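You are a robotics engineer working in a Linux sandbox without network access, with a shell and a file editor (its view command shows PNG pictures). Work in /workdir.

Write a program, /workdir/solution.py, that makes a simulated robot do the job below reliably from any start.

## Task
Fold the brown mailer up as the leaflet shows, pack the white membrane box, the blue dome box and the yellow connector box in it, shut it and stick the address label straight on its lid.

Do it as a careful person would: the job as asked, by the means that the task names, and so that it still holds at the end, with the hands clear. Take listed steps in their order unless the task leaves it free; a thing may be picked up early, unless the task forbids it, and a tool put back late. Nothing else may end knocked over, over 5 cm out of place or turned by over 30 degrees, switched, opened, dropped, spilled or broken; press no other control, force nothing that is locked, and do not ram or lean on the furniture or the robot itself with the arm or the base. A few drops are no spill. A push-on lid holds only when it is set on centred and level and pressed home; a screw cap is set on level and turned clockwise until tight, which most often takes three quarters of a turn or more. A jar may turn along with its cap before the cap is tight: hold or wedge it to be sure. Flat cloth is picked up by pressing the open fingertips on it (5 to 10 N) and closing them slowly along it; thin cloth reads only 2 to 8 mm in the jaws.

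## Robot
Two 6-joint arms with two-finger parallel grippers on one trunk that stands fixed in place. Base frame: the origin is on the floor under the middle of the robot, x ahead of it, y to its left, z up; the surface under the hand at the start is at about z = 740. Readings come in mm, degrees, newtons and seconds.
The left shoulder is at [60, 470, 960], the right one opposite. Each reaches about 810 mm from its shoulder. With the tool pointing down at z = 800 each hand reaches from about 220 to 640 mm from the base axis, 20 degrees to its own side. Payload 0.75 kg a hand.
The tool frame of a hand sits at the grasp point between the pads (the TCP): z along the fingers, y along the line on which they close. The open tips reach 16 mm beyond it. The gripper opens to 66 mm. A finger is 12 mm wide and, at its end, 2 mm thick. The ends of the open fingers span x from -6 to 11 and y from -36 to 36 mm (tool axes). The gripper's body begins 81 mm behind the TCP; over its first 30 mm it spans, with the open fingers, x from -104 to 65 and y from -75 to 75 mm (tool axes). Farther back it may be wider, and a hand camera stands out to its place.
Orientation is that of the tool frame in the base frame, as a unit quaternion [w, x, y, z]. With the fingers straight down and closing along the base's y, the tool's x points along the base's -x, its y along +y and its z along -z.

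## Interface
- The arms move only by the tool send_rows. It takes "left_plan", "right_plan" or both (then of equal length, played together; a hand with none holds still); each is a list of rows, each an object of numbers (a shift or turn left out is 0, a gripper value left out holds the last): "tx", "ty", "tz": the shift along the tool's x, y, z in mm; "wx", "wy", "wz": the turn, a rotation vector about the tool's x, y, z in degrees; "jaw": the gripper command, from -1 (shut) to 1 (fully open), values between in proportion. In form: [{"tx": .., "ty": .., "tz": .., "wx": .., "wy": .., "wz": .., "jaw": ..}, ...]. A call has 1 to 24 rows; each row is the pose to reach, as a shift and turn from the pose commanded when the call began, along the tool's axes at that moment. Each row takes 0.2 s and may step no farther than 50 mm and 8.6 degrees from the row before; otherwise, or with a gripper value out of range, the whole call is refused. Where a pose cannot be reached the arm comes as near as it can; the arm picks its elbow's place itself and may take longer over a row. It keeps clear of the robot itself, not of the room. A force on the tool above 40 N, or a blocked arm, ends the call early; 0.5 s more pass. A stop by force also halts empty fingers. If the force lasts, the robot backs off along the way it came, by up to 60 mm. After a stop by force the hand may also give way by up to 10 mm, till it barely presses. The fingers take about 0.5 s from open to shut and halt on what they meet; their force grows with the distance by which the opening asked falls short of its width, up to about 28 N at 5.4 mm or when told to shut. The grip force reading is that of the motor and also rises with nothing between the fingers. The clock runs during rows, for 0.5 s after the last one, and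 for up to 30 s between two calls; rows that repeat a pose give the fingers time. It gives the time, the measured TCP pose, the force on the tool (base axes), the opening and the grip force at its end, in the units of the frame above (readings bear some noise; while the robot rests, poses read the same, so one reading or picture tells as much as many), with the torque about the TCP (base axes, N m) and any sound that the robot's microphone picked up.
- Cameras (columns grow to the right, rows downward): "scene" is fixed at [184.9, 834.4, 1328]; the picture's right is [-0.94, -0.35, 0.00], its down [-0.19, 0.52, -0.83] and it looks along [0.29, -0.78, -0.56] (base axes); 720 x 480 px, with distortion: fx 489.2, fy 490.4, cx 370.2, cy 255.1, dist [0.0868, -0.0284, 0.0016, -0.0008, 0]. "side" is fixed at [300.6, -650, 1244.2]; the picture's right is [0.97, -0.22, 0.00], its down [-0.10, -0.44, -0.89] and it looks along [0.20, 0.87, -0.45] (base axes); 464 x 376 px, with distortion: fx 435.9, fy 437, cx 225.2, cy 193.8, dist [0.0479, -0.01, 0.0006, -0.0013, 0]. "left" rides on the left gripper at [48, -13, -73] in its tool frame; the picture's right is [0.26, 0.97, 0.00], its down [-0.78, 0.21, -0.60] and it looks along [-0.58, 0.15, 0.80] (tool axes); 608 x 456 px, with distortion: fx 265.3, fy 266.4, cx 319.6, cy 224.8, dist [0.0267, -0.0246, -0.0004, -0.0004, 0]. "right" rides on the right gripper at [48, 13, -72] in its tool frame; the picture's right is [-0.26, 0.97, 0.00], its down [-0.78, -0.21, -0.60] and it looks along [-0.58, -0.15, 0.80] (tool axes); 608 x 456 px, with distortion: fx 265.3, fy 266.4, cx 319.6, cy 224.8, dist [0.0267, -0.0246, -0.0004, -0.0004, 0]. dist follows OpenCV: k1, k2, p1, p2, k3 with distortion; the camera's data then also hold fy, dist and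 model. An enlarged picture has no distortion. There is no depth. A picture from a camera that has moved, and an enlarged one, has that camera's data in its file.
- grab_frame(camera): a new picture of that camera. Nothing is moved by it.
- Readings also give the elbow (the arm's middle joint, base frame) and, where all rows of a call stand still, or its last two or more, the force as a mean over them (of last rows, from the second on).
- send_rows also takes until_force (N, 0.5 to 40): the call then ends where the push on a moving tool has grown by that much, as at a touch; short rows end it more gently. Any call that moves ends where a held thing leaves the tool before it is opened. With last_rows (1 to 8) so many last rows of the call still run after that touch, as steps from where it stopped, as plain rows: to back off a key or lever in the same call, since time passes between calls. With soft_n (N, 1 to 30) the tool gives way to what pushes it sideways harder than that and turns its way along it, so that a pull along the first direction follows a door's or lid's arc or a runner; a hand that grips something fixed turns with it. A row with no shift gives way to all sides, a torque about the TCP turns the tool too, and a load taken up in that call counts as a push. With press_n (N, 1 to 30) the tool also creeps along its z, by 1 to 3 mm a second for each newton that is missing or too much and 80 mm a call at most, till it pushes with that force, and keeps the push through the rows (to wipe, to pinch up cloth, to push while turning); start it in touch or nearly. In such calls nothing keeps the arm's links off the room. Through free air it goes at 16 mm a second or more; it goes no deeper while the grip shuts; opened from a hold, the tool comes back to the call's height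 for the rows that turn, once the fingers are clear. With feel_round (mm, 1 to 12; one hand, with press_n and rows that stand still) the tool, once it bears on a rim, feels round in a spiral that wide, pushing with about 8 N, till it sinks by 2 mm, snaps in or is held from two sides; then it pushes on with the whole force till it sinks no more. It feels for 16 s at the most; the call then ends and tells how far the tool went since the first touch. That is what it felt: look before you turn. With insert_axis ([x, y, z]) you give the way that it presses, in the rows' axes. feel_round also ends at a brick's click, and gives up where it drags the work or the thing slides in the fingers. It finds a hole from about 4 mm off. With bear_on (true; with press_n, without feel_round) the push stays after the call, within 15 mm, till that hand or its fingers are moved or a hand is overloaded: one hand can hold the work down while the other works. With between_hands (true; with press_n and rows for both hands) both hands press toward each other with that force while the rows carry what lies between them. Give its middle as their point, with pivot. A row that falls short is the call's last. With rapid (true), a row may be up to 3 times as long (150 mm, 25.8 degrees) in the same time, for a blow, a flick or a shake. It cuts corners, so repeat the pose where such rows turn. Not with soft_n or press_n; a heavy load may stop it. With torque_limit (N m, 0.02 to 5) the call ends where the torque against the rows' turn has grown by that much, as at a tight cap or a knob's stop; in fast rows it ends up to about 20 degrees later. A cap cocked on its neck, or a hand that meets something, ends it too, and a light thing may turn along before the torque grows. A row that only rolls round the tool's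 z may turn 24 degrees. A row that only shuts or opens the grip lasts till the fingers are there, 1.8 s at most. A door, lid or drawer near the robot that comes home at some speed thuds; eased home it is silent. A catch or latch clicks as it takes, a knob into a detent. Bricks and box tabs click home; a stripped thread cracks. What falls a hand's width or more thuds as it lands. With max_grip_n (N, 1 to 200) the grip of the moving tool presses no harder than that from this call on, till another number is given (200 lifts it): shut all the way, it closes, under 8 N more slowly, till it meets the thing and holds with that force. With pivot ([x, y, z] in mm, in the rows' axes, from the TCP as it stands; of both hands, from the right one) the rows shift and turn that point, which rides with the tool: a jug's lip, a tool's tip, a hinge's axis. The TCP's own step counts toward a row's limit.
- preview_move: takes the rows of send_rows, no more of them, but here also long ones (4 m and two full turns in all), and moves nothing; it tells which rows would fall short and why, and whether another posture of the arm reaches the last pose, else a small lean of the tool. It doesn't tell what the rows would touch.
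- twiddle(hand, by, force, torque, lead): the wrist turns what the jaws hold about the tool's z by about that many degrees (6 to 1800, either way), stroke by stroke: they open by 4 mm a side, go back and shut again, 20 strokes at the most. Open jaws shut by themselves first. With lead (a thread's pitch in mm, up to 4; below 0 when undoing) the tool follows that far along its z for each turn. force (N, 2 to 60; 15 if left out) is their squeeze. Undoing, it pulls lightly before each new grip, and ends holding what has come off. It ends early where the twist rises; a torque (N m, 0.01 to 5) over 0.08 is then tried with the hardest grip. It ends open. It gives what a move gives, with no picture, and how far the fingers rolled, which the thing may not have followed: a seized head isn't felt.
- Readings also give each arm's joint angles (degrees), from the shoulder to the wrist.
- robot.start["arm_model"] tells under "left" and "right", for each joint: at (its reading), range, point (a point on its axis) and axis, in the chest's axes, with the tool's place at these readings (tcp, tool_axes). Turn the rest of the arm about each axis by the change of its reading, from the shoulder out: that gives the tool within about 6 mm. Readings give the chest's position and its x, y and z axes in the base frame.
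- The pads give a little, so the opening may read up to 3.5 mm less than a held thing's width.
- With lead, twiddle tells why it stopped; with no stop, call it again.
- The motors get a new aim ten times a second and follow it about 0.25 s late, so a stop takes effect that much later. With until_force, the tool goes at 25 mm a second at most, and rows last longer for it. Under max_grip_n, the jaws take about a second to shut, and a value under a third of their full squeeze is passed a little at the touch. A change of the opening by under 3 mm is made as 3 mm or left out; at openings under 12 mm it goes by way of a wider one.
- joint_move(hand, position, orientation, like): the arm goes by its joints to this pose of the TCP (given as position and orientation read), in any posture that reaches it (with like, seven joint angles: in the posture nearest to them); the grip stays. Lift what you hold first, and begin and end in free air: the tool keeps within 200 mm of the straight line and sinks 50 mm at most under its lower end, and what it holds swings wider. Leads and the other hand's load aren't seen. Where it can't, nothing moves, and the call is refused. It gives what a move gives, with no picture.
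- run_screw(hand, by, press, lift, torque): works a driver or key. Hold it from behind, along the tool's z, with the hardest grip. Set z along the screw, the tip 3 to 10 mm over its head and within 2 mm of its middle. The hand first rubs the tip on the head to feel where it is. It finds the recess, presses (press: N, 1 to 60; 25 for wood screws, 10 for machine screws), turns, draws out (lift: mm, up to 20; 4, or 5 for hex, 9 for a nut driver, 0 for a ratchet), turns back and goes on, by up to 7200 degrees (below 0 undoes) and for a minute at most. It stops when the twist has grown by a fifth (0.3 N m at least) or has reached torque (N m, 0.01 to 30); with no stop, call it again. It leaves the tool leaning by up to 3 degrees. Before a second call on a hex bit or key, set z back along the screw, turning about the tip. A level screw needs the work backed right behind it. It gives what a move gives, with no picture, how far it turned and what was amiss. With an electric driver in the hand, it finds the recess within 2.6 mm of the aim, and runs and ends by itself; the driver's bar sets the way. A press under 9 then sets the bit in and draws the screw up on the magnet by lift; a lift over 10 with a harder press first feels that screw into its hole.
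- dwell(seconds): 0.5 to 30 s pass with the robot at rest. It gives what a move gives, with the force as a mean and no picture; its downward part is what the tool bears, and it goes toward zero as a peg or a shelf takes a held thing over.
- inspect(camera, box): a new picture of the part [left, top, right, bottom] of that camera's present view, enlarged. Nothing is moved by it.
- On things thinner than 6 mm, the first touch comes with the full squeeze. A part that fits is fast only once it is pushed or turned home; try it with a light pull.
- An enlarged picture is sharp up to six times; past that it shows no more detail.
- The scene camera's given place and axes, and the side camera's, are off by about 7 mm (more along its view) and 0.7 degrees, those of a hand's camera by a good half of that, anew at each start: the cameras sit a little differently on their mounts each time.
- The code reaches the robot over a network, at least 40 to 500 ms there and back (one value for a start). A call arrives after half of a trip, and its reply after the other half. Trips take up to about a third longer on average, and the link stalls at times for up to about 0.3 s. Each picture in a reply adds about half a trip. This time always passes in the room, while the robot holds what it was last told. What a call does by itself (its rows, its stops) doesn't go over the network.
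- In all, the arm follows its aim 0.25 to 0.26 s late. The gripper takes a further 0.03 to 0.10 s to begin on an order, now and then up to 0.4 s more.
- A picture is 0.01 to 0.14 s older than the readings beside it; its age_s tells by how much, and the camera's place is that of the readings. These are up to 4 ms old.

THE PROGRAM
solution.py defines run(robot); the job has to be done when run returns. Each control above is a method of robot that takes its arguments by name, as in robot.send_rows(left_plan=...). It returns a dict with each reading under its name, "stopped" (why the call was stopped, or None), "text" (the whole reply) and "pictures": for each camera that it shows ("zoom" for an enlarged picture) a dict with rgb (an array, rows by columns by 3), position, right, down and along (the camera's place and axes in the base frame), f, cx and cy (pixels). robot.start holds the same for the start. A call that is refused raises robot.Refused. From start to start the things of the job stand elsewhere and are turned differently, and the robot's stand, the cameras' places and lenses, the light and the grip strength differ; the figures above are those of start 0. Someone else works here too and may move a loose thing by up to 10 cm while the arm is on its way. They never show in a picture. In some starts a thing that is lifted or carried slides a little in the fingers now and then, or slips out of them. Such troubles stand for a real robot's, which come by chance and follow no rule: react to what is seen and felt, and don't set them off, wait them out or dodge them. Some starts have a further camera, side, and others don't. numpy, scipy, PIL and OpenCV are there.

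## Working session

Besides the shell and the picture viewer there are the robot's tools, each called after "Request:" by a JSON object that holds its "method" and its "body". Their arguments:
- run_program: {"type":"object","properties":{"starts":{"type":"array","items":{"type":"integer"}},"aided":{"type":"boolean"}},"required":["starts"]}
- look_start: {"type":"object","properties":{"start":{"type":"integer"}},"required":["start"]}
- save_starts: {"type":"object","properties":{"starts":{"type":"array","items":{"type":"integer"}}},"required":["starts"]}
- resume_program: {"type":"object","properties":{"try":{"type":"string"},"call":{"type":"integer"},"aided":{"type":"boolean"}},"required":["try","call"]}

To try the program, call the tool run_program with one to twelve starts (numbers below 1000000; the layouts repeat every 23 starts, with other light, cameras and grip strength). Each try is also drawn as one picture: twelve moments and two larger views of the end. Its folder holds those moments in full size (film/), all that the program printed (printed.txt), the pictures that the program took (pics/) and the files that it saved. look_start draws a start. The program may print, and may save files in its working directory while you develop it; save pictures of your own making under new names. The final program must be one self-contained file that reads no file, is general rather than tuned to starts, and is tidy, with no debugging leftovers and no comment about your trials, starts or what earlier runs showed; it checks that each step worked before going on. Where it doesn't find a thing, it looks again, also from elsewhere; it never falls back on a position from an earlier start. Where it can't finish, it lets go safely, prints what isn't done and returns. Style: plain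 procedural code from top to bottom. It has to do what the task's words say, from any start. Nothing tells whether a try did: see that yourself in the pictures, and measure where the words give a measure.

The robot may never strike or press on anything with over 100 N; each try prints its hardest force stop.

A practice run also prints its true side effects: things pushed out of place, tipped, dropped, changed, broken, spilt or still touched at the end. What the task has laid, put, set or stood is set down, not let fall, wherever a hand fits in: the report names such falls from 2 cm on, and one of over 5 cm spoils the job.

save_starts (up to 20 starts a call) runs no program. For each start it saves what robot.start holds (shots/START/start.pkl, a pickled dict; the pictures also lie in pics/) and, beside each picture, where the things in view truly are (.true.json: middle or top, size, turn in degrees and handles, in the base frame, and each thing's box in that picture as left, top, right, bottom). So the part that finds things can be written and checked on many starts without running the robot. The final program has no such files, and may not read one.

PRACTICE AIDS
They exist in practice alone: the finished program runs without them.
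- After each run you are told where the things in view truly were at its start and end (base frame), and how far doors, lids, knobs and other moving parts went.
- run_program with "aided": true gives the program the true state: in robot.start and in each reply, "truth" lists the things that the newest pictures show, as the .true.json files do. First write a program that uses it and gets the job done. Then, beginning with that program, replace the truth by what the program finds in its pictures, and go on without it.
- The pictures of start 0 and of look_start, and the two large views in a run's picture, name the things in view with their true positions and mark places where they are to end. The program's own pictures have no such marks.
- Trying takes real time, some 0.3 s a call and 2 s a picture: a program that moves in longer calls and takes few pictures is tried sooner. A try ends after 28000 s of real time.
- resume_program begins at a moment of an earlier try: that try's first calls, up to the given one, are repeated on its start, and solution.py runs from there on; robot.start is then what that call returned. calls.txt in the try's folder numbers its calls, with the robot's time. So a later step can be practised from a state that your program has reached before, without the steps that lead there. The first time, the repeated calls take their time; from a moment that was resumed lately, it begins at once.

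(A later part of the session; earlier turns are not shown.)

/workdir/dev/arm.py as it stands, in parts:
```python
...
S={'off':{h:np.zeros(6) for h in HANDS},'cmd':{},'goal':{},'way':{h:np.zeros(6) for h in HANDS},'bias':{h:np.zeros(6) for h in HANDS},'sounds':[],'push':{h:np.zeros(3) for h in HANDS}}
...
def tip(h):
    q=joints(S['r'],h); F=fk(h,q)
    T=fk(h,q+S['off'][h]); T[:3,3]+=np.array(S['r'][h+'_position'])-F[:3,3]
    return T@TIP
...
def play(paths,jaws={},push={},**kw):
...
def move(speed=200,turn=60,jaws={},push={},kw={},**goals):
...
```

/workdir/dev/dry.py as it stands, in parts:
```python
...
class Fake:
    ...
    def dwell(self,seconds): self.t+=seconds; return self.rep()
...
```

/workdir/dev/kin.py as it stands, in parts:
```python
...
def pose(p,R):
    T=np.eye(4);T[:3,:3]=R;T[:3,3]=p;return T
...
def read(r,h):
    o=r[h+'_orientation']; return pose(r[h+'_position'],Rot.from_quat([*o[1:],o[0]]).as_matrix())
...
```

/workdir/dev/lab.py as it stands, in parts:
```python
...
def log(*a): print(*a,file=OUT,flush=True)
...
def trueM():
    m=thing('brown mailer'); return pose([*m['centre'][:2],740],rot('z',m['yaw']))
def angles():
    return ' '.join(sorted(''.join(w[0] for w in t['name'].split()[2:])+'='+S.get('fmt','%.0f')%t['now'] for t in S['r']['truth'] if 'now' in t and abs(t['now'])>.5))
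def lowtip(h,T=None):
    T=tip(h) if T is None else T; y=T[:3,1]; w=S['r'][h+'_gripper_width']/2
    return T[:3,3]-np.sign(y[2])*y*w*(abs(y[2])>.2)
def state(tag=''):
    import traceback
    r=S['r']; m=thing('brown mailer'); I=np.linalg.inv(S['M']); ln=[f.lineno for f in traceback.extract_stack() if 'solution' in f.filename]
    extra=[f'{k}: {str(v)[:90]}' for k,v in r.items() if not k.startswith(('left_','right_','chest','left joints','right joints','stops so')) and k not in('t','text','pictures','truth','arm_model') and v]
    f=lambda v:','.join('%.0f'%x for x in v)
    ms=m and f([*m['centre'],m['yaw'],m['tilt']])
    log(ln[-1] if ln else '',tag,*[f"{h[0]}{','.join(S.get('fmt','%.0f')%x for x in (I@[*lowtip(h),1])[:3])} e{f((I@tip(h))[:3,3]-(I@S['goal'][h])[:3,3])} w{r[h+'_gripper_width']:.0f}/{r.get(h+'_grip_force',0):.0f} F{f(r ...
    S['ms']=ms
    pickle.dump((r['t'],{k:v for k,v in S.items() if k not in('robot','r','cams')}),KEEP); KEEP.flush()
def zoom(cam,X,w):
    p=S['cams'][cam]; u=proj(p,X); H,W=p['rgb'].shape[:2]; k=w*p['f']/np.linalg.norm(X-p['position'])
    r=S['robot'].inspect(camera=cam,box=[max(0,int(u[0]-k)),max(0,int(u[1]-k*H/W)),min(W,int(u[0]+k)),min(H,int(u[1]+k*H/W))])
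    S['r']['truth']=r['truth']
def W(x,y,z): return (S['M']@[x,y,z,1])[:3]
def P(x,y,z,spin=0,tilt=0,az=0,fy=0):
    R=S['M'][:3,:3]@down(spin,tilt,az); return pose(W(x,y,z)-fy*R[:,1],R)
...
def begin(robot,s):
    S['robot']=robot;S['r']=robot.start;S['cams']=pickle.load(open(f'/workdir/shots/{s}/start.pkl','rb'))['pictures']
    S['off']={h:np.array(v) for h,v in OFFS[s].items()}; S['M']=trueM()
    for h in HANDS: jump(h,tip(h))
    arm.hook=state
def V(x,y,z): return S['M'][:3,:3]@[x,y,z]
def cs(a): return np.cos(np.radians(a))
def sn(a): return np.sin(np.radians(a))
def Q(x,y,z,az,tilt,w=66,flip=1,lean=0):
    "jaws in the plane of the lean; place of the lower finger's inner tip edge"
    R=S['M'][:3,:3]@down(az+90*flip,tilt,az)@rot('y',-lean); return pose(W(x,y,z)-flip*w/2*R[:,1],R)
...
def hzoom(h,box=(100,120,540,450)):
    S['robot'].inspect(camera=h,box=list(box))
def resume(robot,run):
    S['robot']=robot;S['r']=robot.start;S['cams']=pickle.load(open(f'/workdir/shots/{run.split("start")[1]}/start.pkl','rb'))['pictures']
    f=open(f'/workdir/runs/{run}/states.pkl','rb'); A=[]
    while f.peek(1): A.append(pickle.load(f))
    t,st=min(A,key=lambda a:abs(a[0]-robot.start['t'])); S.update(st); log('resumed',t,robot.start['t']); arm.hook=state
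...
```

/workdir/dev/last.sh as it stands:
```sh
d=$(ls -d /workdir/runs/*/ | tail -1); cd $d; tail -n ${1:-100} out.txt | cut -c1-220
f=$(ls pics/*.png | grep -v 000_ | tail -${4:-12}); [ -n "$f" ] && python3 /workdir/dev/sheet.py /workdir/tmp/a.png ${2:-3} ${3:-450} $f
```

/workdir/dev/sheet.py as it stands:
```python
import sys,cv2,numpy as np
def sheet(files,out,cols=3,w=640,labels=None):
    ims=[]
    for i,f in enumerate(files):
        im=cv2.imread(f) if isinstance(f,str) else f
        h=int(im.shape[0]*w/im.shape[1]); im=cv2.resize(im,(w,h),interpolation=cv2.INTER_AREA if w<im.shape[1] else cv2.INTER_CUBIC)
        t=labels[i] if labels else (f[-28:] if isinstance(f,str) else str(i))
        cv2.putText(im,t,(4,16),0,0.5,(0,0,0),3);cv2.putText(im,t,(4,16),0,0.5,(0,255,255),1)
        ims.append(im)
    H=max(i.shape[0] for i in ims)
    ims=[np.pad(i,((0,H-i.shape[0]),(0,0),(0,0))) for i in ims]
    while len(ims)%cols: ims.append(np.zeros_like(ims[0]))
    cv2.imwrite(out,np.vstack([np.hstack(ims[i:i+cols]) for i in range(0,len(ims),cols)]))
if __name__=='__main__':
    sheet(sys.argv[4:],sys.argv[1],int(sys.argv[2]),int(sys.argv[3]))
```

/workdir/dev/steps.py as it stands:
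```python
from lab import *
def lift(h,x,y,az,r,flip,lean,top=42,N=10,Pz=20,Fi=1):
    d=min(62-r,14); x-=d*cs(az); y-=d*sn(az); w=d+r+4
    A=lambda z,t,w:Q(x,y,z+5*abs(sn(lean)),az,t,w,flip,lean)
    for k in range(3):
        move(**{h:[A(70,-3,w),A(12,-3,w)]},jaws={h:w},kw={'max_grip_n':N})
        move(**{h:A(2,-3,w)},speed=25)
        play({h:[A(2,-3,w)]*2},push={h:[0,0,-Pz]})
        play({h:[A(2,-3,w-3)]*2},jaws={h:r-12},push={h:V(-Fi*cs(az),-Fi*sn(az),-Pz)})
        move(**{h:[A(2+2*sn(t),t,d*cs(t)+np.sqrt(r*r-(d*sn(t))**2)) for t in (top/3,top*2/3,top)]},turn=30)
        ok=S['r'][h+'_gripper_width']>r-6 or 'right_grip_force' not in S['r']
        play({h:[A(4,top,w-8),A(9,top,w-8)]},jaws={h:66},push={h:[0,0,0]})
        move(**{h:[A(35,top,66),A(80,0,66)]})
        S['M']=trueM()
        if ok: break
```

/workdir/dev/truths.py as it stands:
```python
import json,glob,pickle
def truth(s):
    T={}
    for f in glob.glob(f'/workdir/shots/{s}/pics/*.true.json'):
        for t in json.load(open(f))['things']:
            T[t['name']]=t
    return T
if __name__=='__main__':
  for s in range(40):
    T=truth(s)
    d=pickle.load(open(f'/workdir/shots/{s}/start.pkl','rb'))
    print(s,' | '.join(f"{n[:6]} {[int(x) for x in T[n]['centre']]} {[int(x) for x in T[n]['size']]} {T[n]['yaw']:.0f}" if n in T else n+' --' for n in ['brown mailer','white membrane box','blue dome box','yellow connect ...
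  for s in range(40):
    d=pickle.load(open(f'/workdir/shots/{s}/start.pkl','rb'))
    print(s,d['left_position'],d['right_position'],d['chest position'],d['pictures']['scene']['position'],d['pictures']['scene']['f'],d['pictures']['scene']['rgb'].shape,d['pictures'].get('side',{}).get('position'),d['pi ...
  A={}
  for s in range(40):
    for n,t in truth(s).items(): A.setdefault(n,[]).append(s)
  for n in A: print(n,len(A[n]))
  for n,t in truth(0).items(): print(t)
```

Request:
{"method": "run_program", "body": {"starts": [12], "aided": true}}

```text
start 12: the program ran to its end; ended at 86 s after 66 calls; force stops 0; side effects: none; picture: runs/021_start12/film.png
truly, at the start (base frame, mm): brown mailer middle [395.0, 18.0, 741.0], turned -88.0 degrees; white membrane box middle [310.0, 208.0, 748.0], turned -102.0 degrees; brown mailer inside top [399.0, 18.0, 743.0], turned -88.0 degrees; blue dome box middle [494.0, 276.0, 748.0], turned -14.0 degrees; yellow connector box middle [623.0, 177.0, 748.0], turned -95.0 degrees; address label middle [299.0, -358.0, 815.0], turned -80.0 degrees; brown mailer right front ear middle [328.0, -95.0, 741.0], turned to -0.0 degrees (shut 90.0, open 0.0); brown mailer right outer wall middle [400.0, -100.0, 741.0], turned to -0.0 degrees (shut 90.0, open 0.0); brown mailer right wall top middle [401.0, -128.0, 741.0], turned to 0.0 degrees (shut 90.0, open 0.0); brown mailer right inner wall middle [402.0, -155.0, 741.0], turned to 0.0 degrees (shut 90.0, open 0.0); brown mailer front wall middle [322.0, 15.0, 741.0], turned to 0.0 degrees (shut 90.0, open 0.0); brown mailer right back ear middle [471.0, -90.0, 741.0], turned to 0.0 degrees (shut 90.0, open 0.0); brown mailer back wall middle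 [468.0, 21.0, 741.0], turned to -0.0 degrees (shut 90.0, open 0.0); brown mailer left inner wall middle [388.0, 191.0, 741.0], turned to 0.0 degrees (shut 90.0, open 0.0); brown mailer left wall top middle [389.0, 164.0, 741.0], turned to 0.0 degrees (shut 90.0, open 0.0); brown mailer right lid wing middle [544.0, -76.0, 741.0], turned to 0.0 degrees (shut 90.0, open 0.0)
truly, at the end (base frame, mm): brown mailer middle [437.0, 11.0, 742.0], turned -93.0 degrees; white membrane box middle [310.0, 208.0, 748.0], turned -102.0 degrees; brown mailer inside top [441.0, 10.0, 743.0], turned -93.0 degrees; blue dome box middle [494.0, 276.0, 748.0], turned -14.0 degrees; yellow connector box middle [623.0, 177.0, 748.0], turned -95.0 degrees; address label middle [299.0, -358.0, 815.0], turned -80.0 degrees; brown mailer front wall middle [366.0, 15.0, 750.0], turned to 21.7 degrees (shut 90.0, open 0.0); brown mailer right front ear middle [360.0, -95.0, 750.0], turned to 0.4 degrees (shut 90.0, open 0.0); brown mailer right outer wall middle [429.0, -107.0, 742.0], turned to 0.5 degrees (shut 90.0, open 0.0); brown mailer right wall top middle [428.0, -135.0, 742.0], turned to 0.9 degrees (shut 90.0, open 0.0); brown mailer right inner wall middle [426.0, -160.0, 751.0], turned to 20.1 degrees (shut 90.0, open 0.0); brown mailer left front ear middle [373.0, 125.0, 750.0], turned to 0.2 degrees (shut 90.0, open 0.0); brown mailer back wall middle [510.0, 6.0, 742.0], turned to -0.4 degrees (shut 90.0, open 0.0); brown mailer right back ear middle [501.0, -104.0, 742.0], turned to 0.5 degrees (shut 90.0, open 0.0); brown mailer left inner wall middle [447.0, 182.0, 750.0], turned to 19.5 degrees (shut 90.0, open 0.0); brown mailer left outer wall middle [444.0, 129.0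, 742.0], turned to 0.5 degrees (shut 90.0, open 0.0)
truly, parts that move: brown mailer right front ear turns from 90 (shut) to 0 (open) degrees: -0 at the start, -0 to 0.4 on the way, 0.4 at the end; brown mailer right outer wall turns from 90 (shut) to 0 (open) degrees: -0 at the start, -0.3 to 0.6 on the way, 0.5 at the end; brown mailer right wall top turns from 90 (shut) to 0 (open) degrees: 0 at the start, 0 to 1.6 on the way, 0.9 at the end; brown mailer right inner wall turns from 90 (shut) to 0 (open) degrees: 0 at the start, 0 to 49.3 on the way, 20.1 at the end; brown mailer front wall turns from 90 (shut) to 0 (open) degrees: 0 at the start, 0 to 66.3 on the way, 21.7 at the end; brown mailer right back ear turns from 90 (shut) to 0 (open) degrees: 0 at the start, 0 to 0.6 on the way, 0.5 at the end; brown mailer back wall turns from 90 (shut) to 0 (open) degrees: -0 at the start, -0.4 to 0.4 on the way, -0.4 at the end; brown mailer left inner wall turns from 90 (shut) to 0 (open) degrees: 0 at the start, 0 to 49.5 on the way, 19.5 at the end
```

```bash
cd /workdir; sh dev/last.sh
```

```text
7  l-171,-0,117 e-1,-0,-3 w66/0 F2 r252,-1,148 e2,-1,-2 w66/0 F-0 395,18,741,-88,0 
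8  l-169,22,11 e-2,-0,-0 w66/0 F1  
8  l-170,21,3 e-3,-1,2 w66/0 F16  
8  l-170,21,3 e-4,-1,1 w66/0 F30 395,18,742,-88,0 
8  l-171,21,3 e-5,-1,1 w64/9 F34 395,19,742,-88,0 lwt=1
8  l-134,25,5 e2,4,-1 w54/10 F31 396,15,742,-89,0 liw=50 lwt=1
8  l-132,22,7 e-1,-0,-0 w66/0 F-2  liw=20 lwt=1
8  l-169,23,81 e-1,1,-1 w66/0 F-1  liw=20 lwt=1
9  l-251,2,151 e-1,2,1 w66/0 F-3 r170,-0,119 e-0,-0,-1 w66/0 F-1  liw=20 lwt=1
10  r167,-20,12 e0,2,0 w66/0 F1  liw=20 lwt=1
10  r167,-21,2 e1,1,1 w66/0 F8  liw=20 lwt=1
10  r168,-21,2 e1,1,0 w66/0 F22 396,14,742,-89,0 liw=20
10  r169,-21,2 e4,1,-0 w61/9 F32 396,11,742,-89,0 liw=20 rwt=1
10  r134,-18,4 e-2,4,-2 w54/9 F28 396,15,742,-87,0 liw=20 lwt=1 riw=49 rwt=2
10  r131,-24,6 e-0,-1,-1 w66/0 F-3 396,17,742,-87,0 liw=20 lwt=1 riw=20 rwt=1
10  r169,-22,80 e1,-0,-2 w66/0 F-0  liw=20 lwt=1 riw=20 rwt=1
11  r102,63,7 e2,-4,-4 w66/0 F2  liw=20 riw=20 rwt=1
11  r99,67,2 e-1,0,2 w66/0 F2  riw=20 rwt=1
11  r99,68,0 e-1,1,-0 w65/0 F30  riw=20 rwt=1
11  r101,66,1 e1,1,0 w57/8 F15 395,15,741,-87,0 riw=20 rwt=1
11  r103,37,3 e3,-5,-7 w36/0 F13 396,14,742,-89,0 liw=20 rbe=1 riw=20 rwt=1
11  r103,30,4 e3,-0,-2 w66/0 F-2 392,14,741,-90,0 liw=20 rbe=1 riw=20 rwt=1
11  r102,71,80 e2,3,-0 w66/0 F-0 392,14,742,-90,0 liw=20 rbe=1 riw=20 rwt=1
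11  r100,66,11 e-0,-0,1 w66/0 F1  rbe=1 riw=20 rwt=1
11  r99,67,1 e-1,0,1 w66/0 F1  rbe=1 riw=20 rwt=1
11  r99,69,0 e-1,2,0 w66/0 F24  rbe=1 riw=20 rwt=1
11  r99,68,0 e-1,3,0 w62/6 F21 393,14,742,-90,0 rbe=1 riw=20 rwt=1
11  r101,36,3 e2,-7,-8 w34/0 F21 394,12,742,-91,0 liw=20 riw=20 rwt=1
11  r103,32,4 e3,1,-2 w66/0 F-1 393,11,741,-92,0 liw=20 riw=20 rwt=1
11  r100,68,81 e-0,1,1 w66/0 F-0  liw=20 riw=20 rwt=1
11  r102,68,10 e2,1,-0 w66/0 F1  riw=20 rwt=1
11  r100,69,1 e0,2,1 w66/0 F1  riw=20 rwt=1
11  r100,70,1 e-0,3,0 w66/0 F19 393,11,742,-92,0 riw=20 rwt=1
11  r103,67,1 e3,1,0 w56/8 F13 391,8,741,-92,0 riw=20 rwt=1
11  r103,39,3 e3,-4,-8 w35/0 F26 392,8,742,-93,0 liw=20 riw=20 rwt=1
11  r102,33,4 e2,2,-2 w66/0 F-2 390,9,741,-93,0 liw=20 riw=20 rwt=1
11  r101,69,81 e1,2,1 w66/0 F1 390,9,742,-93,0 liw=20 riw=20 rwt=1
12  r52,-68,12 e2,0,-0 w66/0 F2  liw=20 riw=20 rwt=1
12  r51,-69,3 e1,-1,1 w66/0 F8  liw=20 riw=20 rwt=1
12  r51,-69,2 e1,-0,0 w66/0 F25 390,9,741,-93,0 liw=20 riw=20 rwt=1
12  r51,-71,2 e1,-4,-0 w60/8 F29 386,10,741,-93,0 liw=20 riw=20 rwt=1
12  r50,-40,4 e-0,5,-10 w33/0 F22  fw=2 liw=20 riw=20 rwt=1
12  r51,-31,5 e1,1,-3 w66/0 F-3 387,11,742,-93,0 fw=2 liw=20 riw=20 rwt=1
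12  r50,-69,80 e-0,-1,-2 w66/0 F-1  fw=2 liw=20 lwt=1 riw=20 rwt=1
12  r51,-67,12 e1,1,-0 w66/0 F2  fw=2 liw=20 riw=20 rwt=1
12  r51,-68,3 e1,1,0 w66/0 F8  fw=2 liw=20 riw=20 rwt=1
12  r52,-67,2 e2,1,0 w65/0 F23 386,10,741,-93,0 fw=2 liw=20 riw=20 rwt=1
12  r52,-69,2 e2,-2,-0 w61/8 F29 383,11,741,-93,0 fw=2 liw=20 riw=20 rwt=1
12  r49,-37,4 e-2,6,-8 w39/0 F21 387,13,741,-94,0 fw=14 liw=20 low=1 riw=20 rwt=1
12  r51,-31,6 e1,1,-2 w66/0 F-2 387,13,742,-94,0 fw=14 liw=20 low=1 riw=20 rwt=1
12  r50,-69,81 e-0,-1,-1 w66/0 F-1  fw=14 liw=20 riw=20 rwt=1
12  r49,-70,11 e-1,-1,-1 w66/0 F1  fw=14 liw=20 low=1 riw=20 rwt=1
12  r51,-69,3 e1,-1,0 w66/0 F12  fw=14 liw=20 low=1 riw=20 rwt=1
12  r52,-69,2 e2,-1,-0 w66/0 F28 387,12,741,-94,0 fw=14 liw=20 low=1 riw=20 rwt=1
12  r52,-70,2 e2,-3,-0 w60/8 F25 383,13,741,-94,0 fw=14 liw=20 riw=20 rwt=1
12  r47,-38,5 e-2,1,-4 w50/8 F27 388,15,741,-95,0 fw=66 liw=20 low=1 riw=20 rwt=1
12  r51,-31,6 e1,2,-2 w66/0 F-3 391,15,742,-96,0 fw=30 liw=20 low=1 riw=20 rwt=1
12  r49,-71,80 e-1,-2,-1 w66/0 F-1  fw=30 liw=20 riw=20 rwt=1
16  r51,-107,5 e1,-3,-2 w66/0 F2  fw=30 liw=20 low=1 riw=20 rwt=1
17  r50,-61,15 e-0,-1,-3 w66/0 F-2 406,15,746,-95,1 fw=30 liw=20 low=1 riw=20 rwt=1
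18  r52,-57,18 e2,5,2 w4/20 F4 424,11,742,-95,0 fw=24 liw=20 low=1 riw=20 row=1 rwt=1
19  r50,-60,18 e0,-3,-1 w4/20 F0 424,10,742,-97,0 fw=23 liw=20 riw=20 rwt=1
19  r54,-47,16 e4,1,-6 w0/16 F0 437,11,742,-93,0 fw=22 liw=20 riw=20 rwt=1 stopped: stopped in row 4 (right hand): the held thing left the tool; the commanded pose is now the stopped in row 4 (right hand): the held thing
EXC  RuntimeError('stop')
```

```bash
cd /workdir
sed -n '58,63p' runs/021_start12/calls.txt
cat > solution.py <<'E'
import sys
sys.path.insert(0,'/workdir/dev')
from steps import *
import arm
@safe
def run(robot):
    resume(robot,'021_start12')
    L=lambda z:P(-30,15,z,0,45,0)
    R=lambda y,z,t=33,w=66:Q(50,y,z,90,t,w,1,0)
    move(left=[L(60),L(12)],right=[R(-106,50,20),R(-104,7)],jaws={'left':50})
    move(left=L(5),speed=20); L0=S['goal']['left']=tip('left'); move(left=L0,push={'left':[0,0,-15]})
    def A(a,r=40): return R(-48.5-r*cs(a)-1.5*sn(a),1.5+r*sn(a)-1.5*cs(a),np.interp(a,[90,150],[33,10]))
    lo=20
    for top,wait in ((90,0),(90,8),(120,0),(120,8),(145,0),(145,8)):
        move(right=[A(a) for a in range(lo,top+1,5)],speed=50)
        if wait: dwell(wait)
        lo=top-65
        move(right=[A(a) for a in range(top,lo-1,-5)],speed=50)
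    dwell(10)
    zoom('scene',W(0,0,20),200)
E
```

```text
58 75.7 s send_rows
59 76.6 s send_rows
60 78.2 s send_rows
61 78.2 s inspect
62 79.6 s send_rows
63 81.2 s send_rows
```

Request:
{"method": "resume_program", "body": {"try": "021_start12", "call": 60, "aided": true}}

```text
start 12: the program ran to its end; ended at 140 s after 20 calls; force stops 0; side effects: pk box is still touched; pk box front is still touched; picture: runs/022_start12/film.png
truly, at the start (base frame, mm): brown mailer middle [395.0, 18.0, 741.0], turned -88.0 degrees; white membrane box middle [310.0, 208.0, 748.0], turned -102.0 degrees; brown mailer inside top [399.0, 18.0, 743.0], turned -88.0 degrees; blue dome box middle [494.0, 276.0, 748.0], turned -14.0 degrees; yellow connector box middle [623.0, 177.0, 748.0], turned -95.0 degrees; address label middle [299.0, -358.0, 815.0], turned -80.0 degrees; brown mailer right front ear middle [328.0, -95.0, 741.0], turned to -0.0 degrees (shut 90.0, open 0.0); brown mailer right outer wall middle [400.0, -100.0, 741.0], turned to -0.0 degrees (shut 90.0, open 0.0); brown mailer right wall top middle [401.0, -128.0, 741.0], turned to 0.0 degrees (shut 90.0, open 0.0); brown mailer right inner wall middle [402.0, -155.0, 741.0], turned to 0.0 degrees (shut 90.0, open 0.0); brown mailer front wall middle [322.0, 15.0, 741.0], turned to 0.0 degrees (shut 90.0, open 0.0); brown mailer right back ear middle [471.0, -90.0, 741.0], turned to 0.0 degrees (shut 90.0, open 0.0); brown mailer back wall middle [468.0, 21.0, 741.0], turned to -0.0 degrees (shut 90.0, open 0.0); brown mailer left inner wall middle [388.0, 191.0, 741.0], turned to 0.0 degrees (shut 90.0, open 0.0); brown mailer left wall top middle [389.0, 164.0,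 741.0], turned to 0.0 degrees (shut 90.0, open 0.0); brown mailer right lid wing middle [544.0, -76.0, 741.0], turned to 0.0 degrees (shut 90.0, open 0.0)
truly, at the end (base frame, mm): brown mailer middle [395.0, 14.0, 741.0], turned -94.0 degrees; white membrane box middle [310.0, 208.0, 748.0], turned -102.0 degrees; brown mailer inside top [399.0, 13.0, 743.0], turned -94.0 degrees; blue dome box middle [494.0, 276.0, 748.0], turned -14.0 degrees; yellow connector box middle [623.0, 177.0, 748.0], turned -95.0 degrees; address label middle [299.0, -358.0, 815.0], turned -80.0 degrees; brown mailer back wall middle [468.0, 8.0, 742.0], turned to 0.1 degrees (shut 90.0, open 0.0); brown mailer front wall middle [337.0, 18.0, 764.0], turned to 66.7 degrees (shut 90.0, open 0.0); brown mailer right front ear middle [329.0, -92.0, 763.0], turned to 0.4 degrees (shut 90.0, open 0.0); brown mailer left outer wall middle [404.0, 131.0, 742.0], turned to 0.8 degrees (shut 90.0, open 0.0); brown mailer left back ear middle [475.0, 119.0, 742.0], turned to 0.0 degrees (shut 90.0, open 0.0); brown mailer left front ear middle [346.0, 128.0, 763.0], turned to 0.2 degrees (shut 90.0, open 0.0); brown mailer right outer wall middle [386.0, -104.0, 742.0], turned to 0.2 degrees (shut 90.0, open 0.0); brown mailer left wall top middle [406.0, 159.0, 742.0], turned to 0.2 degrees (shut 90.0, open 0.0); brown mailer right wall top middle [384.0, -132.0, 742.0], turned to 0.9 degrees (shut 90.0, open 0.0); brown mailer lid middle [539.0, 3.0, 742.0], turned to -0.1 degrees (shut 90.0, open 0.0)
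truly, parts that move: brown mailer right front ear turns from 90 (shut) to 0 (open) degrees: -0 at the start, -0 to 0.4 on the way, 0.4 at the end; brown mailer right outer wall turns from 90 (shut) to 0 (open) degrees: -0 at the start, -0.3 to 0.3 on the way, 0.2 at the end; brown mailer right wall top turns from 90 (shut) to 0 (open) degrees: 0 at the start, 0 to 1.6 on the way, 0.9 at the end; brown mailer right inner wall turns from 90 (shut) to 0 (open) degrees: 0 at the start, 0 to 49.3 on the way, 20.1 at the end; brown mailer front wall turns from 90 (shut) to 0 (open) degrees: 0 at the start, 0 to 99.2 on the way, 66.7 at the end; brown mailer right back ear turns from 90 (shut) to 0 (open) degrees: 0 at the start, 0 to 0.6 on the way, 0.5 at the end; brown mailer back wall turns from 90 (shut) to 0 (open) degrees: -0 at the start, -0 to 0.4 on the way, 0.1 at the end; brown mailer left inner wall turns from 90 (shut) to 0 (open) degrees: 0 at the start, 0 to 49.5 on the way, 19.5 at the end
```

```bash
cd /workdir; sh dev/last.sh | sed 's/ liw.*//'
```

```text
resumed 78.2 78.2
10  l-32,15,12 e-2,-0,0 w50/0 F1 r49,-105,5 e-2,-1,-2 w66/0 F1  fw=30
11  l-30,16,7 e0,1,2 w50/1 F6 392,14,741,-96,0 fw=30
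11  l-29,20,7 e1,4,-0 w50/0 F24 392,14,741,-95,0 fw=30 low=1 rwt=1
15  r47,-64,37 e-4,-14,-5 w66/0 F-0  fw=63 low=1 rwt=1
18  r51,-85,16 e1,0,-2 w66/0 F0  fw=31 low=1 rwt=1
15  r47,-64,37 e-3,-14,-5 w66/0 F0  fw=63 low=1 rwt=1
16 dwell r47,-62,37 e-4,-12,-5 w66/0 F-1 393,14,741,-95,0 fw=64 low=1 rwt=1
18  r52,-86,15 e1,-0,-3 w66/0 F1  fw=34 low=1 rwt=1
15  r42,-46,37 e-9,-16,-1 w66/0 F2  fw=87 low=1 rwt=1
18  r50,-73,31 e0,-1,-2 w66/0 F0  fw=48 low=1 rwt=1
15  r43,-45,37 e-8,-15,-0 w66/0 F3  fw=89 low=1 rwt=1
16 dwell r43,-43,37 e-8,-13,-0 w66/0 F2  fw=90 low=1 rwt=1
18  r52,-72,31 e2,0,-3 w66/0 F1 394,14,741,-95,0 fw=52 low=1 rwt=1
15  r39,-7,34 e-11,-22,2 w66/0 F6  fw=99 low=1 rwt=1
18  r50,-59,37 e-0,-2,-4 w66/0 F-4  fw=66 low=1 rwt=1
15  r39,-5,36 e-11,-21,3 w66/0 F5  fw=99 low=1 rwt=1
16 dwell r40,-4,35 e-10,-20,3 w66/0 F5 395,14,741,-94,0 fw=99 low=1 rwt=1
18  r52,-58,37 e1,-1,-4 w66/0 F-4  fw=67 low=1 rwt=1
19 dwell r52,-58,39 e2,-1,-2 w66/0 F-3  fw=67 low=1 rwt=1
```

```bash
cd /workdir
cat >> dev/steps.py <<'E'
def hold(h,x,y,tilt=45,az=0,H=15,w=50):
    s=SIDE[h]; L=lambda z:P(s*x,y,z,90+s*(90-az),tilt,90+s*(90-az))
    move(**{h:[L(70),L(12)]},jaws={h:w})
    move(**{h:L(5)},speed=20); S['goal'][h]=tip(h); move(**{h:tip(h)},push={h:[0,0,-H]})
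    S['M']=trueM()
def unhold(h):
    T=S['goal'][h]; play({h:[pose([0,0,z],np.eye(3))@T for z in (2,8)]},push={h:[0,0,0]})
    move(**{h:pose([0,0,70],np.eye(3))@T})
class quiet:
    def __enter__(s): S['quiet']=1
    def __exit__(s,*a): S['quiet']=0
E
python3 - <<'E'
s=open('/workdir/dev/lab.py').read()
s=s.replace("    log(ln[-1] if ln","    if not S.get('quiet') or extra: log(ln[-1] if ln")
s=s.replace("    S['ms']=ms\n","    if not S.get('quiet'): S['ms']=ms\n")
a=s.index('def angles'); b=s.index('def lowtip')
s=s[:a]+'''def angles():
    A={''.join(w[0] for w in t['name'].split()[2:]):t['now'] for t in S['r']['truth'] if 'now' in t}; old=S.setdefault('seen',{})
    new={k:v for k,v in A.items() if abs(v-old.get(k,0))>1.2}; old.update(new)
    return ' '.join(sorted('%s=%.0f'%kv for kv in new.items()))
'''+s[b:]
open('/workdir/dev/lab.py','w').write(s)
s=open('/workdir/dev/steps.py').read()
s=s.replace("        move(**{h:[A(70,-3,w)","        S['quiet']=1\n        move(**{h:[A(70,-3,w)").replace("        move(**{h:[A(2+2*sn(t)","        S['quiet']=0\n        move(**{h:[A(2+2*sn(t)")
open('/workdir/dev/steps.py','w').write(s)
E
cat > solution.py <<'E'
import sys
sys.path.insert(0,'/workdir/dev')
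from steps import *
@safe
def run(robot):
    begin(robot,12); a=S['ang']={}
    move(left=P(-250,0,150,90),right=P(150,0,150,90))
    lift('right',89.8,-67,0,43.7,1,10)
    lift('right',89.8,67,0,43.7,1,38)
    E=lambda x,z,y,t=52,w=66:Q(x,y,z,180,t,w,flip=-1)
    move(right=E(150,50,70))
    hold('left',30,0)
    for sy in (1,-1):
        S['M']=trueM()
        move(right=[E(150,30,72*sy),E(141,5,72*sy)])
        move(right=E(105,2,78*sy),speed=50)
        move(right=E(92,1,80*sy),speed=20)
        move(right=E(88,1,80*sy),speed=20,push={'right':V(-2,0,0)})
        for a in (8,16,25,35,45,55):
            move(right=E(88-min(a,25)*.4,1+32*sn(a),sy*(48.5+32*cs(a))),speed=20,push={'right':V(-2,-sy*5*sn(a),5*cs(a))*min(1,a/25)})
            if a==25: zoom('scene',W(90,50*sy,20),100)
        zoom('scene',W(90,50*sy,20),100)
        move(right=[E(78,15,78*sy),E(78,4,82*sy)],speed=50,push={'right':[0,0,0]})
        move(right=[E(150,5,82*sy),E(150,30,82*sy)],speed=80)
        zoom('scene',W(90,50*sy,20),100)
E
python3 dev/dry.py 12; tail -1 tmp/out.txt
```

```text
line | [8] | right joint-[ 66.0  67.0  43.0 -27.0 103.0  62.0] 7
line | [8] | right joint-[ 67.0  66.0  44.0 -27.0 104.0  62.0] 8
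line | [9] | right rail-base 13 | right joint-[ 62.0  68.0  46.0 -53.0  84.0  60.0] 4
line | [9] | right joint-[ 62.0  67.0  47.0 -53.0  84.0  60.0] 5
time 59
24  r150,-82,30 e0,-0,-0 w66/0 F0  
```

Request:
{"method": "run_program", "body": {"starts": [12], "aided": true}}

```text
start 12: the program ran to its end; ended at 57 s after 51 calls; force stops 0; side effects: pk box is still touched; picture: runs/023_start12/film.png
truly, at the start (base frame, mm): brown mailer middle [395.0, 18.0, 741.0], turned -88.0 degrees; white membrane box middle [310.0, 208.0, 748.0], turned -102.0 degrees; brown mailer inside top [399.0, 18.0, 743.0], turned -88.0 degrees; blue dome box middle [494.0, 276.0, 748.0], turned -14.0 degrees; yellow connector box middle [623.0, 177.0, 748.0], turned -95.0 degrees; address label middle [299.0, -358.0, 815.0], turned -80.0 degrees; brown mailer right front ear middle [328.0, -95.0, 741.0], turned to -0.0 degrees (shut 90.0, open 0.0); brown mailer right outer wall middle [400.0, -100.0, 741.0], turned to -0.0 degrees (shut 90.0, open 0.0); brown mailer right wall top middle [401.0, -128.0, 741.0], turned to 0.0 degrees (shut 90.0, open 0.0); brown mailer right inner wall middle [402.0, -155.0, 741.0], turned to 0.0 degrees (shut 90.0, open 0.0); brown mailer front wall middle [322.0, 15.0, 741.0], turned to 0.0 degrees (shut 90.0, open 0.0); brown mailer right back ear middle [471.0, -90.0, 741.0], turned to 0.0 degrees (shut 90.0, open 0.0); brown mailer back wall middle [468.0, 21.0, 741.0], turned to -0.0 degrees (shut 90.0, open 0.0); brown mailer left inner wall middle [388.0, 191.0, 741.0], turned to 0.0 degrees (shut 90.0, open 0.0); brown mailer left wall top middle [389.0, 164.0, 741.0], turned to 0.0 degrees (shut 90.0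, open 0.0); brown mailer right lid wing middle [544.0, -76.0, 741.0], turned to 0.0 degrees (shut 90.0, open 0.0)
truly, at the end (base frame, mm): brown mailer middle [412.0, 33.0, 741.0], turned -80.0 degrees; white membrane box middle [304.0, 212.0, 748.0], turned -100.0 degrees; brown mailer inside top [416.0, 34.0, 743.0], turned -80.0 degrees; blue dome box middle [494.0, 276.0, 748.0], turned -14.0 degrees; yellow connector box middle [623.0, 178.0, 748.0], turned -96.0 degrees; address label middle [299.0, -358.0, 815.0], turned -80.0 degrees; brown mailer right front ear middle [361.0, -87.0, 750.0], turned to 23.4 degrees (shut 90.0, open 0.0); brown mailer left outer wall middle [391.0, 149.0, 742.0], turned to 1.0 degrees (shut 90.0, open 0.0); brown mailer front wall middle [340.0, 20.0, 742.0], turned to 1.4 degrees (shut 90.0, open 0.0); brown mailer back wall middle [484.0, 46.0, 742.0], turned to 0.1 degrees (shut 90.0, open 0.0); brown mailer left front ear middle [322.0, 129.0, 742.0], turned to 1.3 degrees (shut 90.0, open 0.0); brown mailer left back ear middle [463.0, 155.0, 742.0], turned to 1.4 degrees (shut 90.0, open 0.0); brown mailer left wall top middle [386.0, 177.0, 742.0], turned to 0.0 degrees (shut 90.0, open 0.0); brown mailer right wall top middle [438.0, -110.0, 742.0], turned to 0.0 degrees (shut 90.0, open 0.0); brown mailer right inner wall middle [443.0, -137.0, 742.0], turned to -0.0 degrees (shut 90.0, open 0.0); brown mailer right outer wall middle [433.0, -83.0, 742.0], turned to 0.0 degrees (shut 90.0, open 0.0)
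truly, parts that move: brown mailer right front ear turns from 90 (shut) to 0 (open) degrees: -0 at the start, -0 to 53.2 on the way, 23.4 at the end; brown mailer right outer wall turns from 90 (shut) to 0 (open) degrees: -0 at the start, -0 to 0.2 on the way, 0 at the end; brown mailer right wall top turns from 90 (shut) to 0 (open) degrees: 0 at the start, 0 to 0 on the way, 0 at the end; brown mailer right inner wall turns from 90 (shut) to 0 (open) degrees: 0 at the start, 0 to 0 on the way, -0 at the end; brown mailer front wall turns from 90 (shut) to 0 (open) degrees: 0 at the start, 0 to 12.2 on the way, 1.4 at the end; brown mailer right back ear turns from 90 (shut) to 0 (open) degrees: 0 at the start, 0 to 137.5 on the way, 59.3 at the end; brown mailer back wall turns from 90 (shut) to 0 (open) degrees: -0 at the start, -0 to 7.6 on the way, 0.1 at the end; brown mailer left inner wall turns from 90 (shut) to 0 (open) degrees: 0 at the start, 0 to 0 on the way, -0 at the end
```

```bash
cd /workdir; sh dev/last.sh
```

```text
7  l-250,1,149 e-0,1,-1 w66/0 F2 r151,1,151 e1,1,1 w66/0 F1 395,18,741,-88,0 
8  r72,-62,3 e-4,5,-3 w49/8 F27 397,25,742,-86,0 rfe=53
8  r72,-66,5 e1,1,-0 w66/0 F-3 397,27,742,-86,0 rfe=22
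8  r109,-66,79 e1,1,-1 w66/0 F-2  
9  r84,72,6 e4,5,-6 w41/9 F21 398,29,742,-85,0 rbe=43
9  r75,66,6 e4,-1,-3 w66/0 F-4 397,29,742,-86,0 rbe=18
9  r115,65,80 e6,-2,-3 w66/0 F-2  
11  r155,69,48 e6,-1,-2 w66/0 F1  
12  l-30,-1,11 e0,-1,-1 w51/0 F2  
12  l-28,-0,7 e2,-0,2 w51/0 F4 398,28,741,-86,0 
12  l-28,0,7 e-0,0,-1 w51/0 F21  
15  r144,70,4 e4,-2,-1 w66/0 F1  
16  r108,77,2 e4,-1,0 w66/0 F2 398,28,741,-85,0 
17  r97,81,2 e6,1,1 w66/0 F2  rbe=26
18  r90,79,1 e2,-1,1 w66/0 F3  rbe=33
20  r89,78,1 e5,-2,-4 w66/1 F-5  
20  r89,78,4 e7,-1,-6 w66/1 F-7  bw=4 rbe=39
20  r88,78,5 e11,0,-9 w66/1 F-11  bw=8 rbe=41
20  r89,71,10 e11,-4,-9 w66/0 F-11 397,28,741,-86,0 bw=6 rbe=80
20  r60,48,28 e-17,-25,5 w66/0 F-2  bw=1 rbe=138
20  r57,37,30 e-20,-31,3 w66/0 F-3  rbe=108
23  r45,49,15 e-31,-34,11 w63/0 F9 404,29,741,-82,0 rbe=136
24  r155,79,26 e6,-3,-3 w66/0 F-3 407,29,741,-81,0 rbe=59
15  r142,-71,4 e2,1,-0 w66/0 F1  
16  r110,-76,1 e6,2,-0 w66/0 F4  
17  r96,-78,1 e5,2,0 w66/0 F4  rfe=28
18  r91,-81,1 e3,-1,1 w66/1 F2  rfe=37
20  r91,-80,2 e6,0,-3 w66/0 F-5  fw=2
20  r90,-80,4 e9,-0,-6 w66/0 F-6  fw=5 rfe=39
20  r89,-79,6 e12,-0,-9 w66/1 F-9 408,30,741,-81,0 fw=9
20  r89,-77,8 e11,-1,-11 w66/1 F-10 409,30,742,-80,1 fw=10
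20  r89,-73,13 e12,-1,-11 w66/1 F-10 411,31,744,-80,2 fw=12 lbe=2 low=2
20  r89,-70,15 e11,-2,-12 w66/1 F-11 413,32,745,-79,2 
23  r88,-76,1 e11,6,-2 w66/0 F6 412,33,741,-80,0 fw=2 lfe=1 rfe=36
24  r154,-86,28 e5,-4,-2 w66/0 F-3  rfe=23
```

```bash
cd /workdir
cat > solution.py <<'E'
import sys
sys.path.insert(0,'/workdir/dev')
from steps import *
def lift(h,x,y,az,r,flip,lean,top=36,N=15,Pz=21,Fi=1):
    d=min(62-r,16); x-=d*cs(az); y-=d*sn(az); w=d+r+4
    A=lambda z,t,w:Q(x,y,z+5*abs(sn(lean)),az,t,w,flip,lean)
    for k in range(2):
        S['quiet']=1
        move(**{h:[A(70,-3,w),A(12,-3,w)]},jaws={h:w},kw={'max_grip_n':N})
        move(**{h:A(2,-3,w)},speed=25)
        play({h:[A(2,-3,w)]*2},push={h:[0,0,-Pz]})
        S['quiet']=0
        play({h:[A(2,-3,w-3)]*2},jaws={h:r-10},push={h:V(-Fi*cs(az),-Fi*sn(az),-Pz)})
        for t in (1,5,9,13,17,22,28,top):
            move(**{h:A(2+2*sn(t),t,d*cs(t)+np.sqrt(r*r-(d*sn(t))**2))},turn=12)
            if t==5: hzoom(h)
            ok=S['r'][h+'_gripper_width']>r-6 or 'right_grip_force' not in S['r']
            if not ok: break
        S['quiet']=1
        play({h:[A(4,t,w-8),A(9,t,w-8)]},jaws={h:66},push={h:[0,0,0]}); S['quiet']=0
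        move(**{h:[A(35,t,66),A(80,0,66)]})
        S['M']=trueM()
        if ok: break
@safe
def run(robot):
    begin(robot,12); a=S['ang']={}
    move(left=P(-250,0,150,90),right=P(150,0,150,90))
    lift('right',97,48.5,90,46.5,1,0)
    lift('right',50,-48.5,-90,49,-1,15)
E
python3 dev/dry.py 12; tail -1 tmp/out.txt
```

```text
time 38
21  r50,-69,81 e0,-0,0 w66/0 F0  
```

Request:
{"method": "run_program", "body": {"starts": [12], "aided": true}}

```text
start 12: the program ran to its end; ended at 40 s after 38 calls; force stops 1, the hardest at 40 N; side effects: none; picture: runs/024_start12/film.png
truly, at the start (base frame, mm): brown mailer middle [395.0, 18.0, 741.0], turned -88.0 degrees; white membrane box middle [310.0, 208.0, 748.0], turned -102.0 degrees; brown mailer inside top [399.0, 18.0, 743.0], turned -88.0 degrees; blue dome box middle [494.0, 276.0, 748.0], turned -14.0 degrees; yellow connector box middle [623.0, 177.0, 748.0], turned -95.0 degrees; address label middle [299.0, -358.0, 815.0], turned -80.0 degrees; brown mailer right front ear middle [328.0, -95.0, 741.0], turned to -0.0 degrees (shut 90.0, open 0.0); brown mailer right outer wall middle [400.0, -100.0, 741.0], turned to -0.0 degrees (shut 90.0, open 0.0); brown mailer right wall top middle [401.0, -128.0, 741.0], turned to 0.0 degrees (shut 90.0, open 0.0); brown mailer right inner wall middle [402.0, -155.0, 741.0], turned to 0.0 degrees (shut 90.0, open 0.0); brown mailer front wall middle [322.0, 15.0, 741.0], turned to 0.0 degrees (shut 90.0, open 0.0); brown mailer right back ear middle [471.0, -90.0, 741.0], turned to 0.0 degrees (shut 90.0, open 0.0); brown mailer back wall middle [468.0, 21.0, 741.0], turned to -0.0 degrees (shut 90.0, open 0.0); brown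 mailer left inner wall middle [388.0, 191.0, 741.0], turned to 0.0 degrees (shut 90.0, open 0.0); brown mailer left wall top middle [389.0, 164.0, 741.0], turned to 0.0 degrees (shut 90.0, open 0.0); brown mailer right lid wing middle [544.0, -76.0, 741.0], turned to 0.0 degrees (shut 90.0, open 0.0)
truly, at the end (base frame, mm): brown mailer middle [387.0, 15.0, 741.0], turned -92.0 degrees; white membrane box middle [310.0, 208.0, 748.0], turned -102.0 degrees; brown mailer inside top [391.0, 15.0, 743.0], turned -92.0 degrees; blue dome box middle [494.0, 276.0, 748.0], turned -14.0 degrees; yellow connector box middle [623.0, 177.0, 748.0], turned -95.0 degrees; address label middle [299.0, -358.0, 815.0], turned -80.0 degrees; brown mailer front wall middle [315.0, 17.0, 745.0], turned to 8.5 degrees (shut 90.0, open 0.0); brown mailer right front ear middle [313.0, -93.0, 745.0], turned to 0.4 degrees (shut 90.0, open 0.0); brown mailer right outer wall middle [384.0, -103.0, 742.0], turned to 0.8 degrees (shut 90.0, open 0.0); brown mailer right wall top middle [383.0, -131.0, 742.0], turned to 0.1 degrees (shut 90.0, open 0.0); brown mailer right inner wall middle [382.0, -158.0, 743.0], turned to 0.0 degrees (shut 90.0, open 0.0); brown mailer back wall middle [460.0, 13.0, 742.0], turned to 0.1 degrees (shut 90.0, open 0.0); brown mailer right back ear middle [456.0, -97.0, 742.0], turned to 0.8 degrees (shut 90.0, open 0.0); brown mailer left front ear middle [319.0, 128.0, 745.0], turned to -0.0 degrees (shut 90.0, open 0.0); brown mailer left inner wall middle [392.0, 188.0, 743.0], turned to -0.0 degrees (shut 90.0, open 0.0); brown mailer left outer wall middle [390.0, 133.0, 742.0], turned to 1.1 degrees (shut 90.0, open 0.0)
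truly, parts that move: brown mailer right front ear turns from 90 (shut) to 0 (open) degrees: -0 at the start, -0 to 0.4 on the way, 0.4 at the end; brown mailer right outer wall turns from 90 (shut) to 0 (open) degrees: -0 at the start, -0 to 0.8 on the way, 0.8 at the end; brown mailer right wall top turns from 90 (shut) to 0 (open) degrees: 0 at the start, 0 to 0.2 on the way, 0.1 at the end; brown mailer right inner wall turns from 90 (shut) to 0 (open) degrees: 0 at the start, 0 to 0.1 on the way, 0 at the end; brown mailer front wall turns from 90 (shut) to 0 (open) degrees: 0 at the start, 0 to 27.1 on the way, 8.5 at the end; brown mailer right back ear turns from 90 (shut) to 0 (open) degrees: 0 at the start, 0 to 6.6 on the way, 0.8 at the end; brown mailer back wall turns from 90 (shut) to 0 (open) degrees: -0 at the start, -0 to 13.2 on the way, 0.1 at the end; brown mailer left inner wall turns from 90 (shut) to 0 (open) degrees: 0 at the start, 0 to 0.1 on the way, -0 at the end
```

```bash
cd /workdir; sh dev/last.sh
```

```text
27  l-251,0,149 e-1,0,-1 w66/0 F2 r151,2,151 e1,2,1 w66/0 F1 395,18,741,-88,0 
13  r98,67,1 e1,3,0 w60/13 F14 396,18,742,-88,0 
15  r99,67,3 e2,3,-0 w56/12 F15 394,17,742,-88,0 bw=5
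15  r100,66,4 e3,2,-1 w56/12 F15 394,17,742,-89,0 bw=9 rbe=3
15  r101,65,6 e4,1,-1 w55/11 F16 394,16,742,-89,0 bw=13 rbe=7
15  r100,38,2 e3,-7,-3 w36/0 F17  bw=0 rbe=0
21  r99,69,82 e2,3,2 w66/0 F0 387,15,742,-89,0 
13  r98,69,0 e1,4,0 w57/13 F15 390,15,742,-90,0 
15  r99,67,2 e2,3,-0 w56/15 F14 388,14,742,-90,0 bw=5
15  r101,66,4 e4,2,-1 w56/16 F15 387,13,742,-90,0 bw=9 rbe=2
15  r101,64,6 e4,1,-1 w56/15 F15 386,13,742,-90,0 bw=13 rbe=5
15  r101,39,2 e4,-6,-4 w36/0 F17 387,12,742,-90,0 bw=0 rbe=1
21  r98,67,79 e1,1,-1 w66/0 F0 380,11,742,-91,0 
13  r52,-70,1 e2,-3,-0 w58/14 F28 377,11,741,-91,0 
15  r52,-69,3 e2,-3,-0 w58/13 F26  fw=5
15  r52,-69,5 e2,-3,-1 w58/13 F25  fw=10
15  r52,-69,7 e2,-3,-1 w57/13 F26  fw=14
15  r52,-40,3 e2,-3,-1 w57/12 F27  fw=19
15  r50,-41,3 e1,-3,-2 w55/13 F30 378,12,741,-91,0 fw=23
15  r49,-42,3 e-0,-3,-3 w54/11 F27 379,12,741,-92,0 fw=27
15  r48,-44,4 e-2,3,-7 w36/0 F22 381,12,741,-92,0 fw=8
20  r45,-37,4 e-5,-4,-5 w64/0 F6 387,15,741,-92,0  stopped: stopped in row 2 (right hand): the force on the tool passed its limit at 40 N (the reading stopped in row 2 (right hand): the force on the tool passed its limit
EXC  RuntimeError('stop')
```

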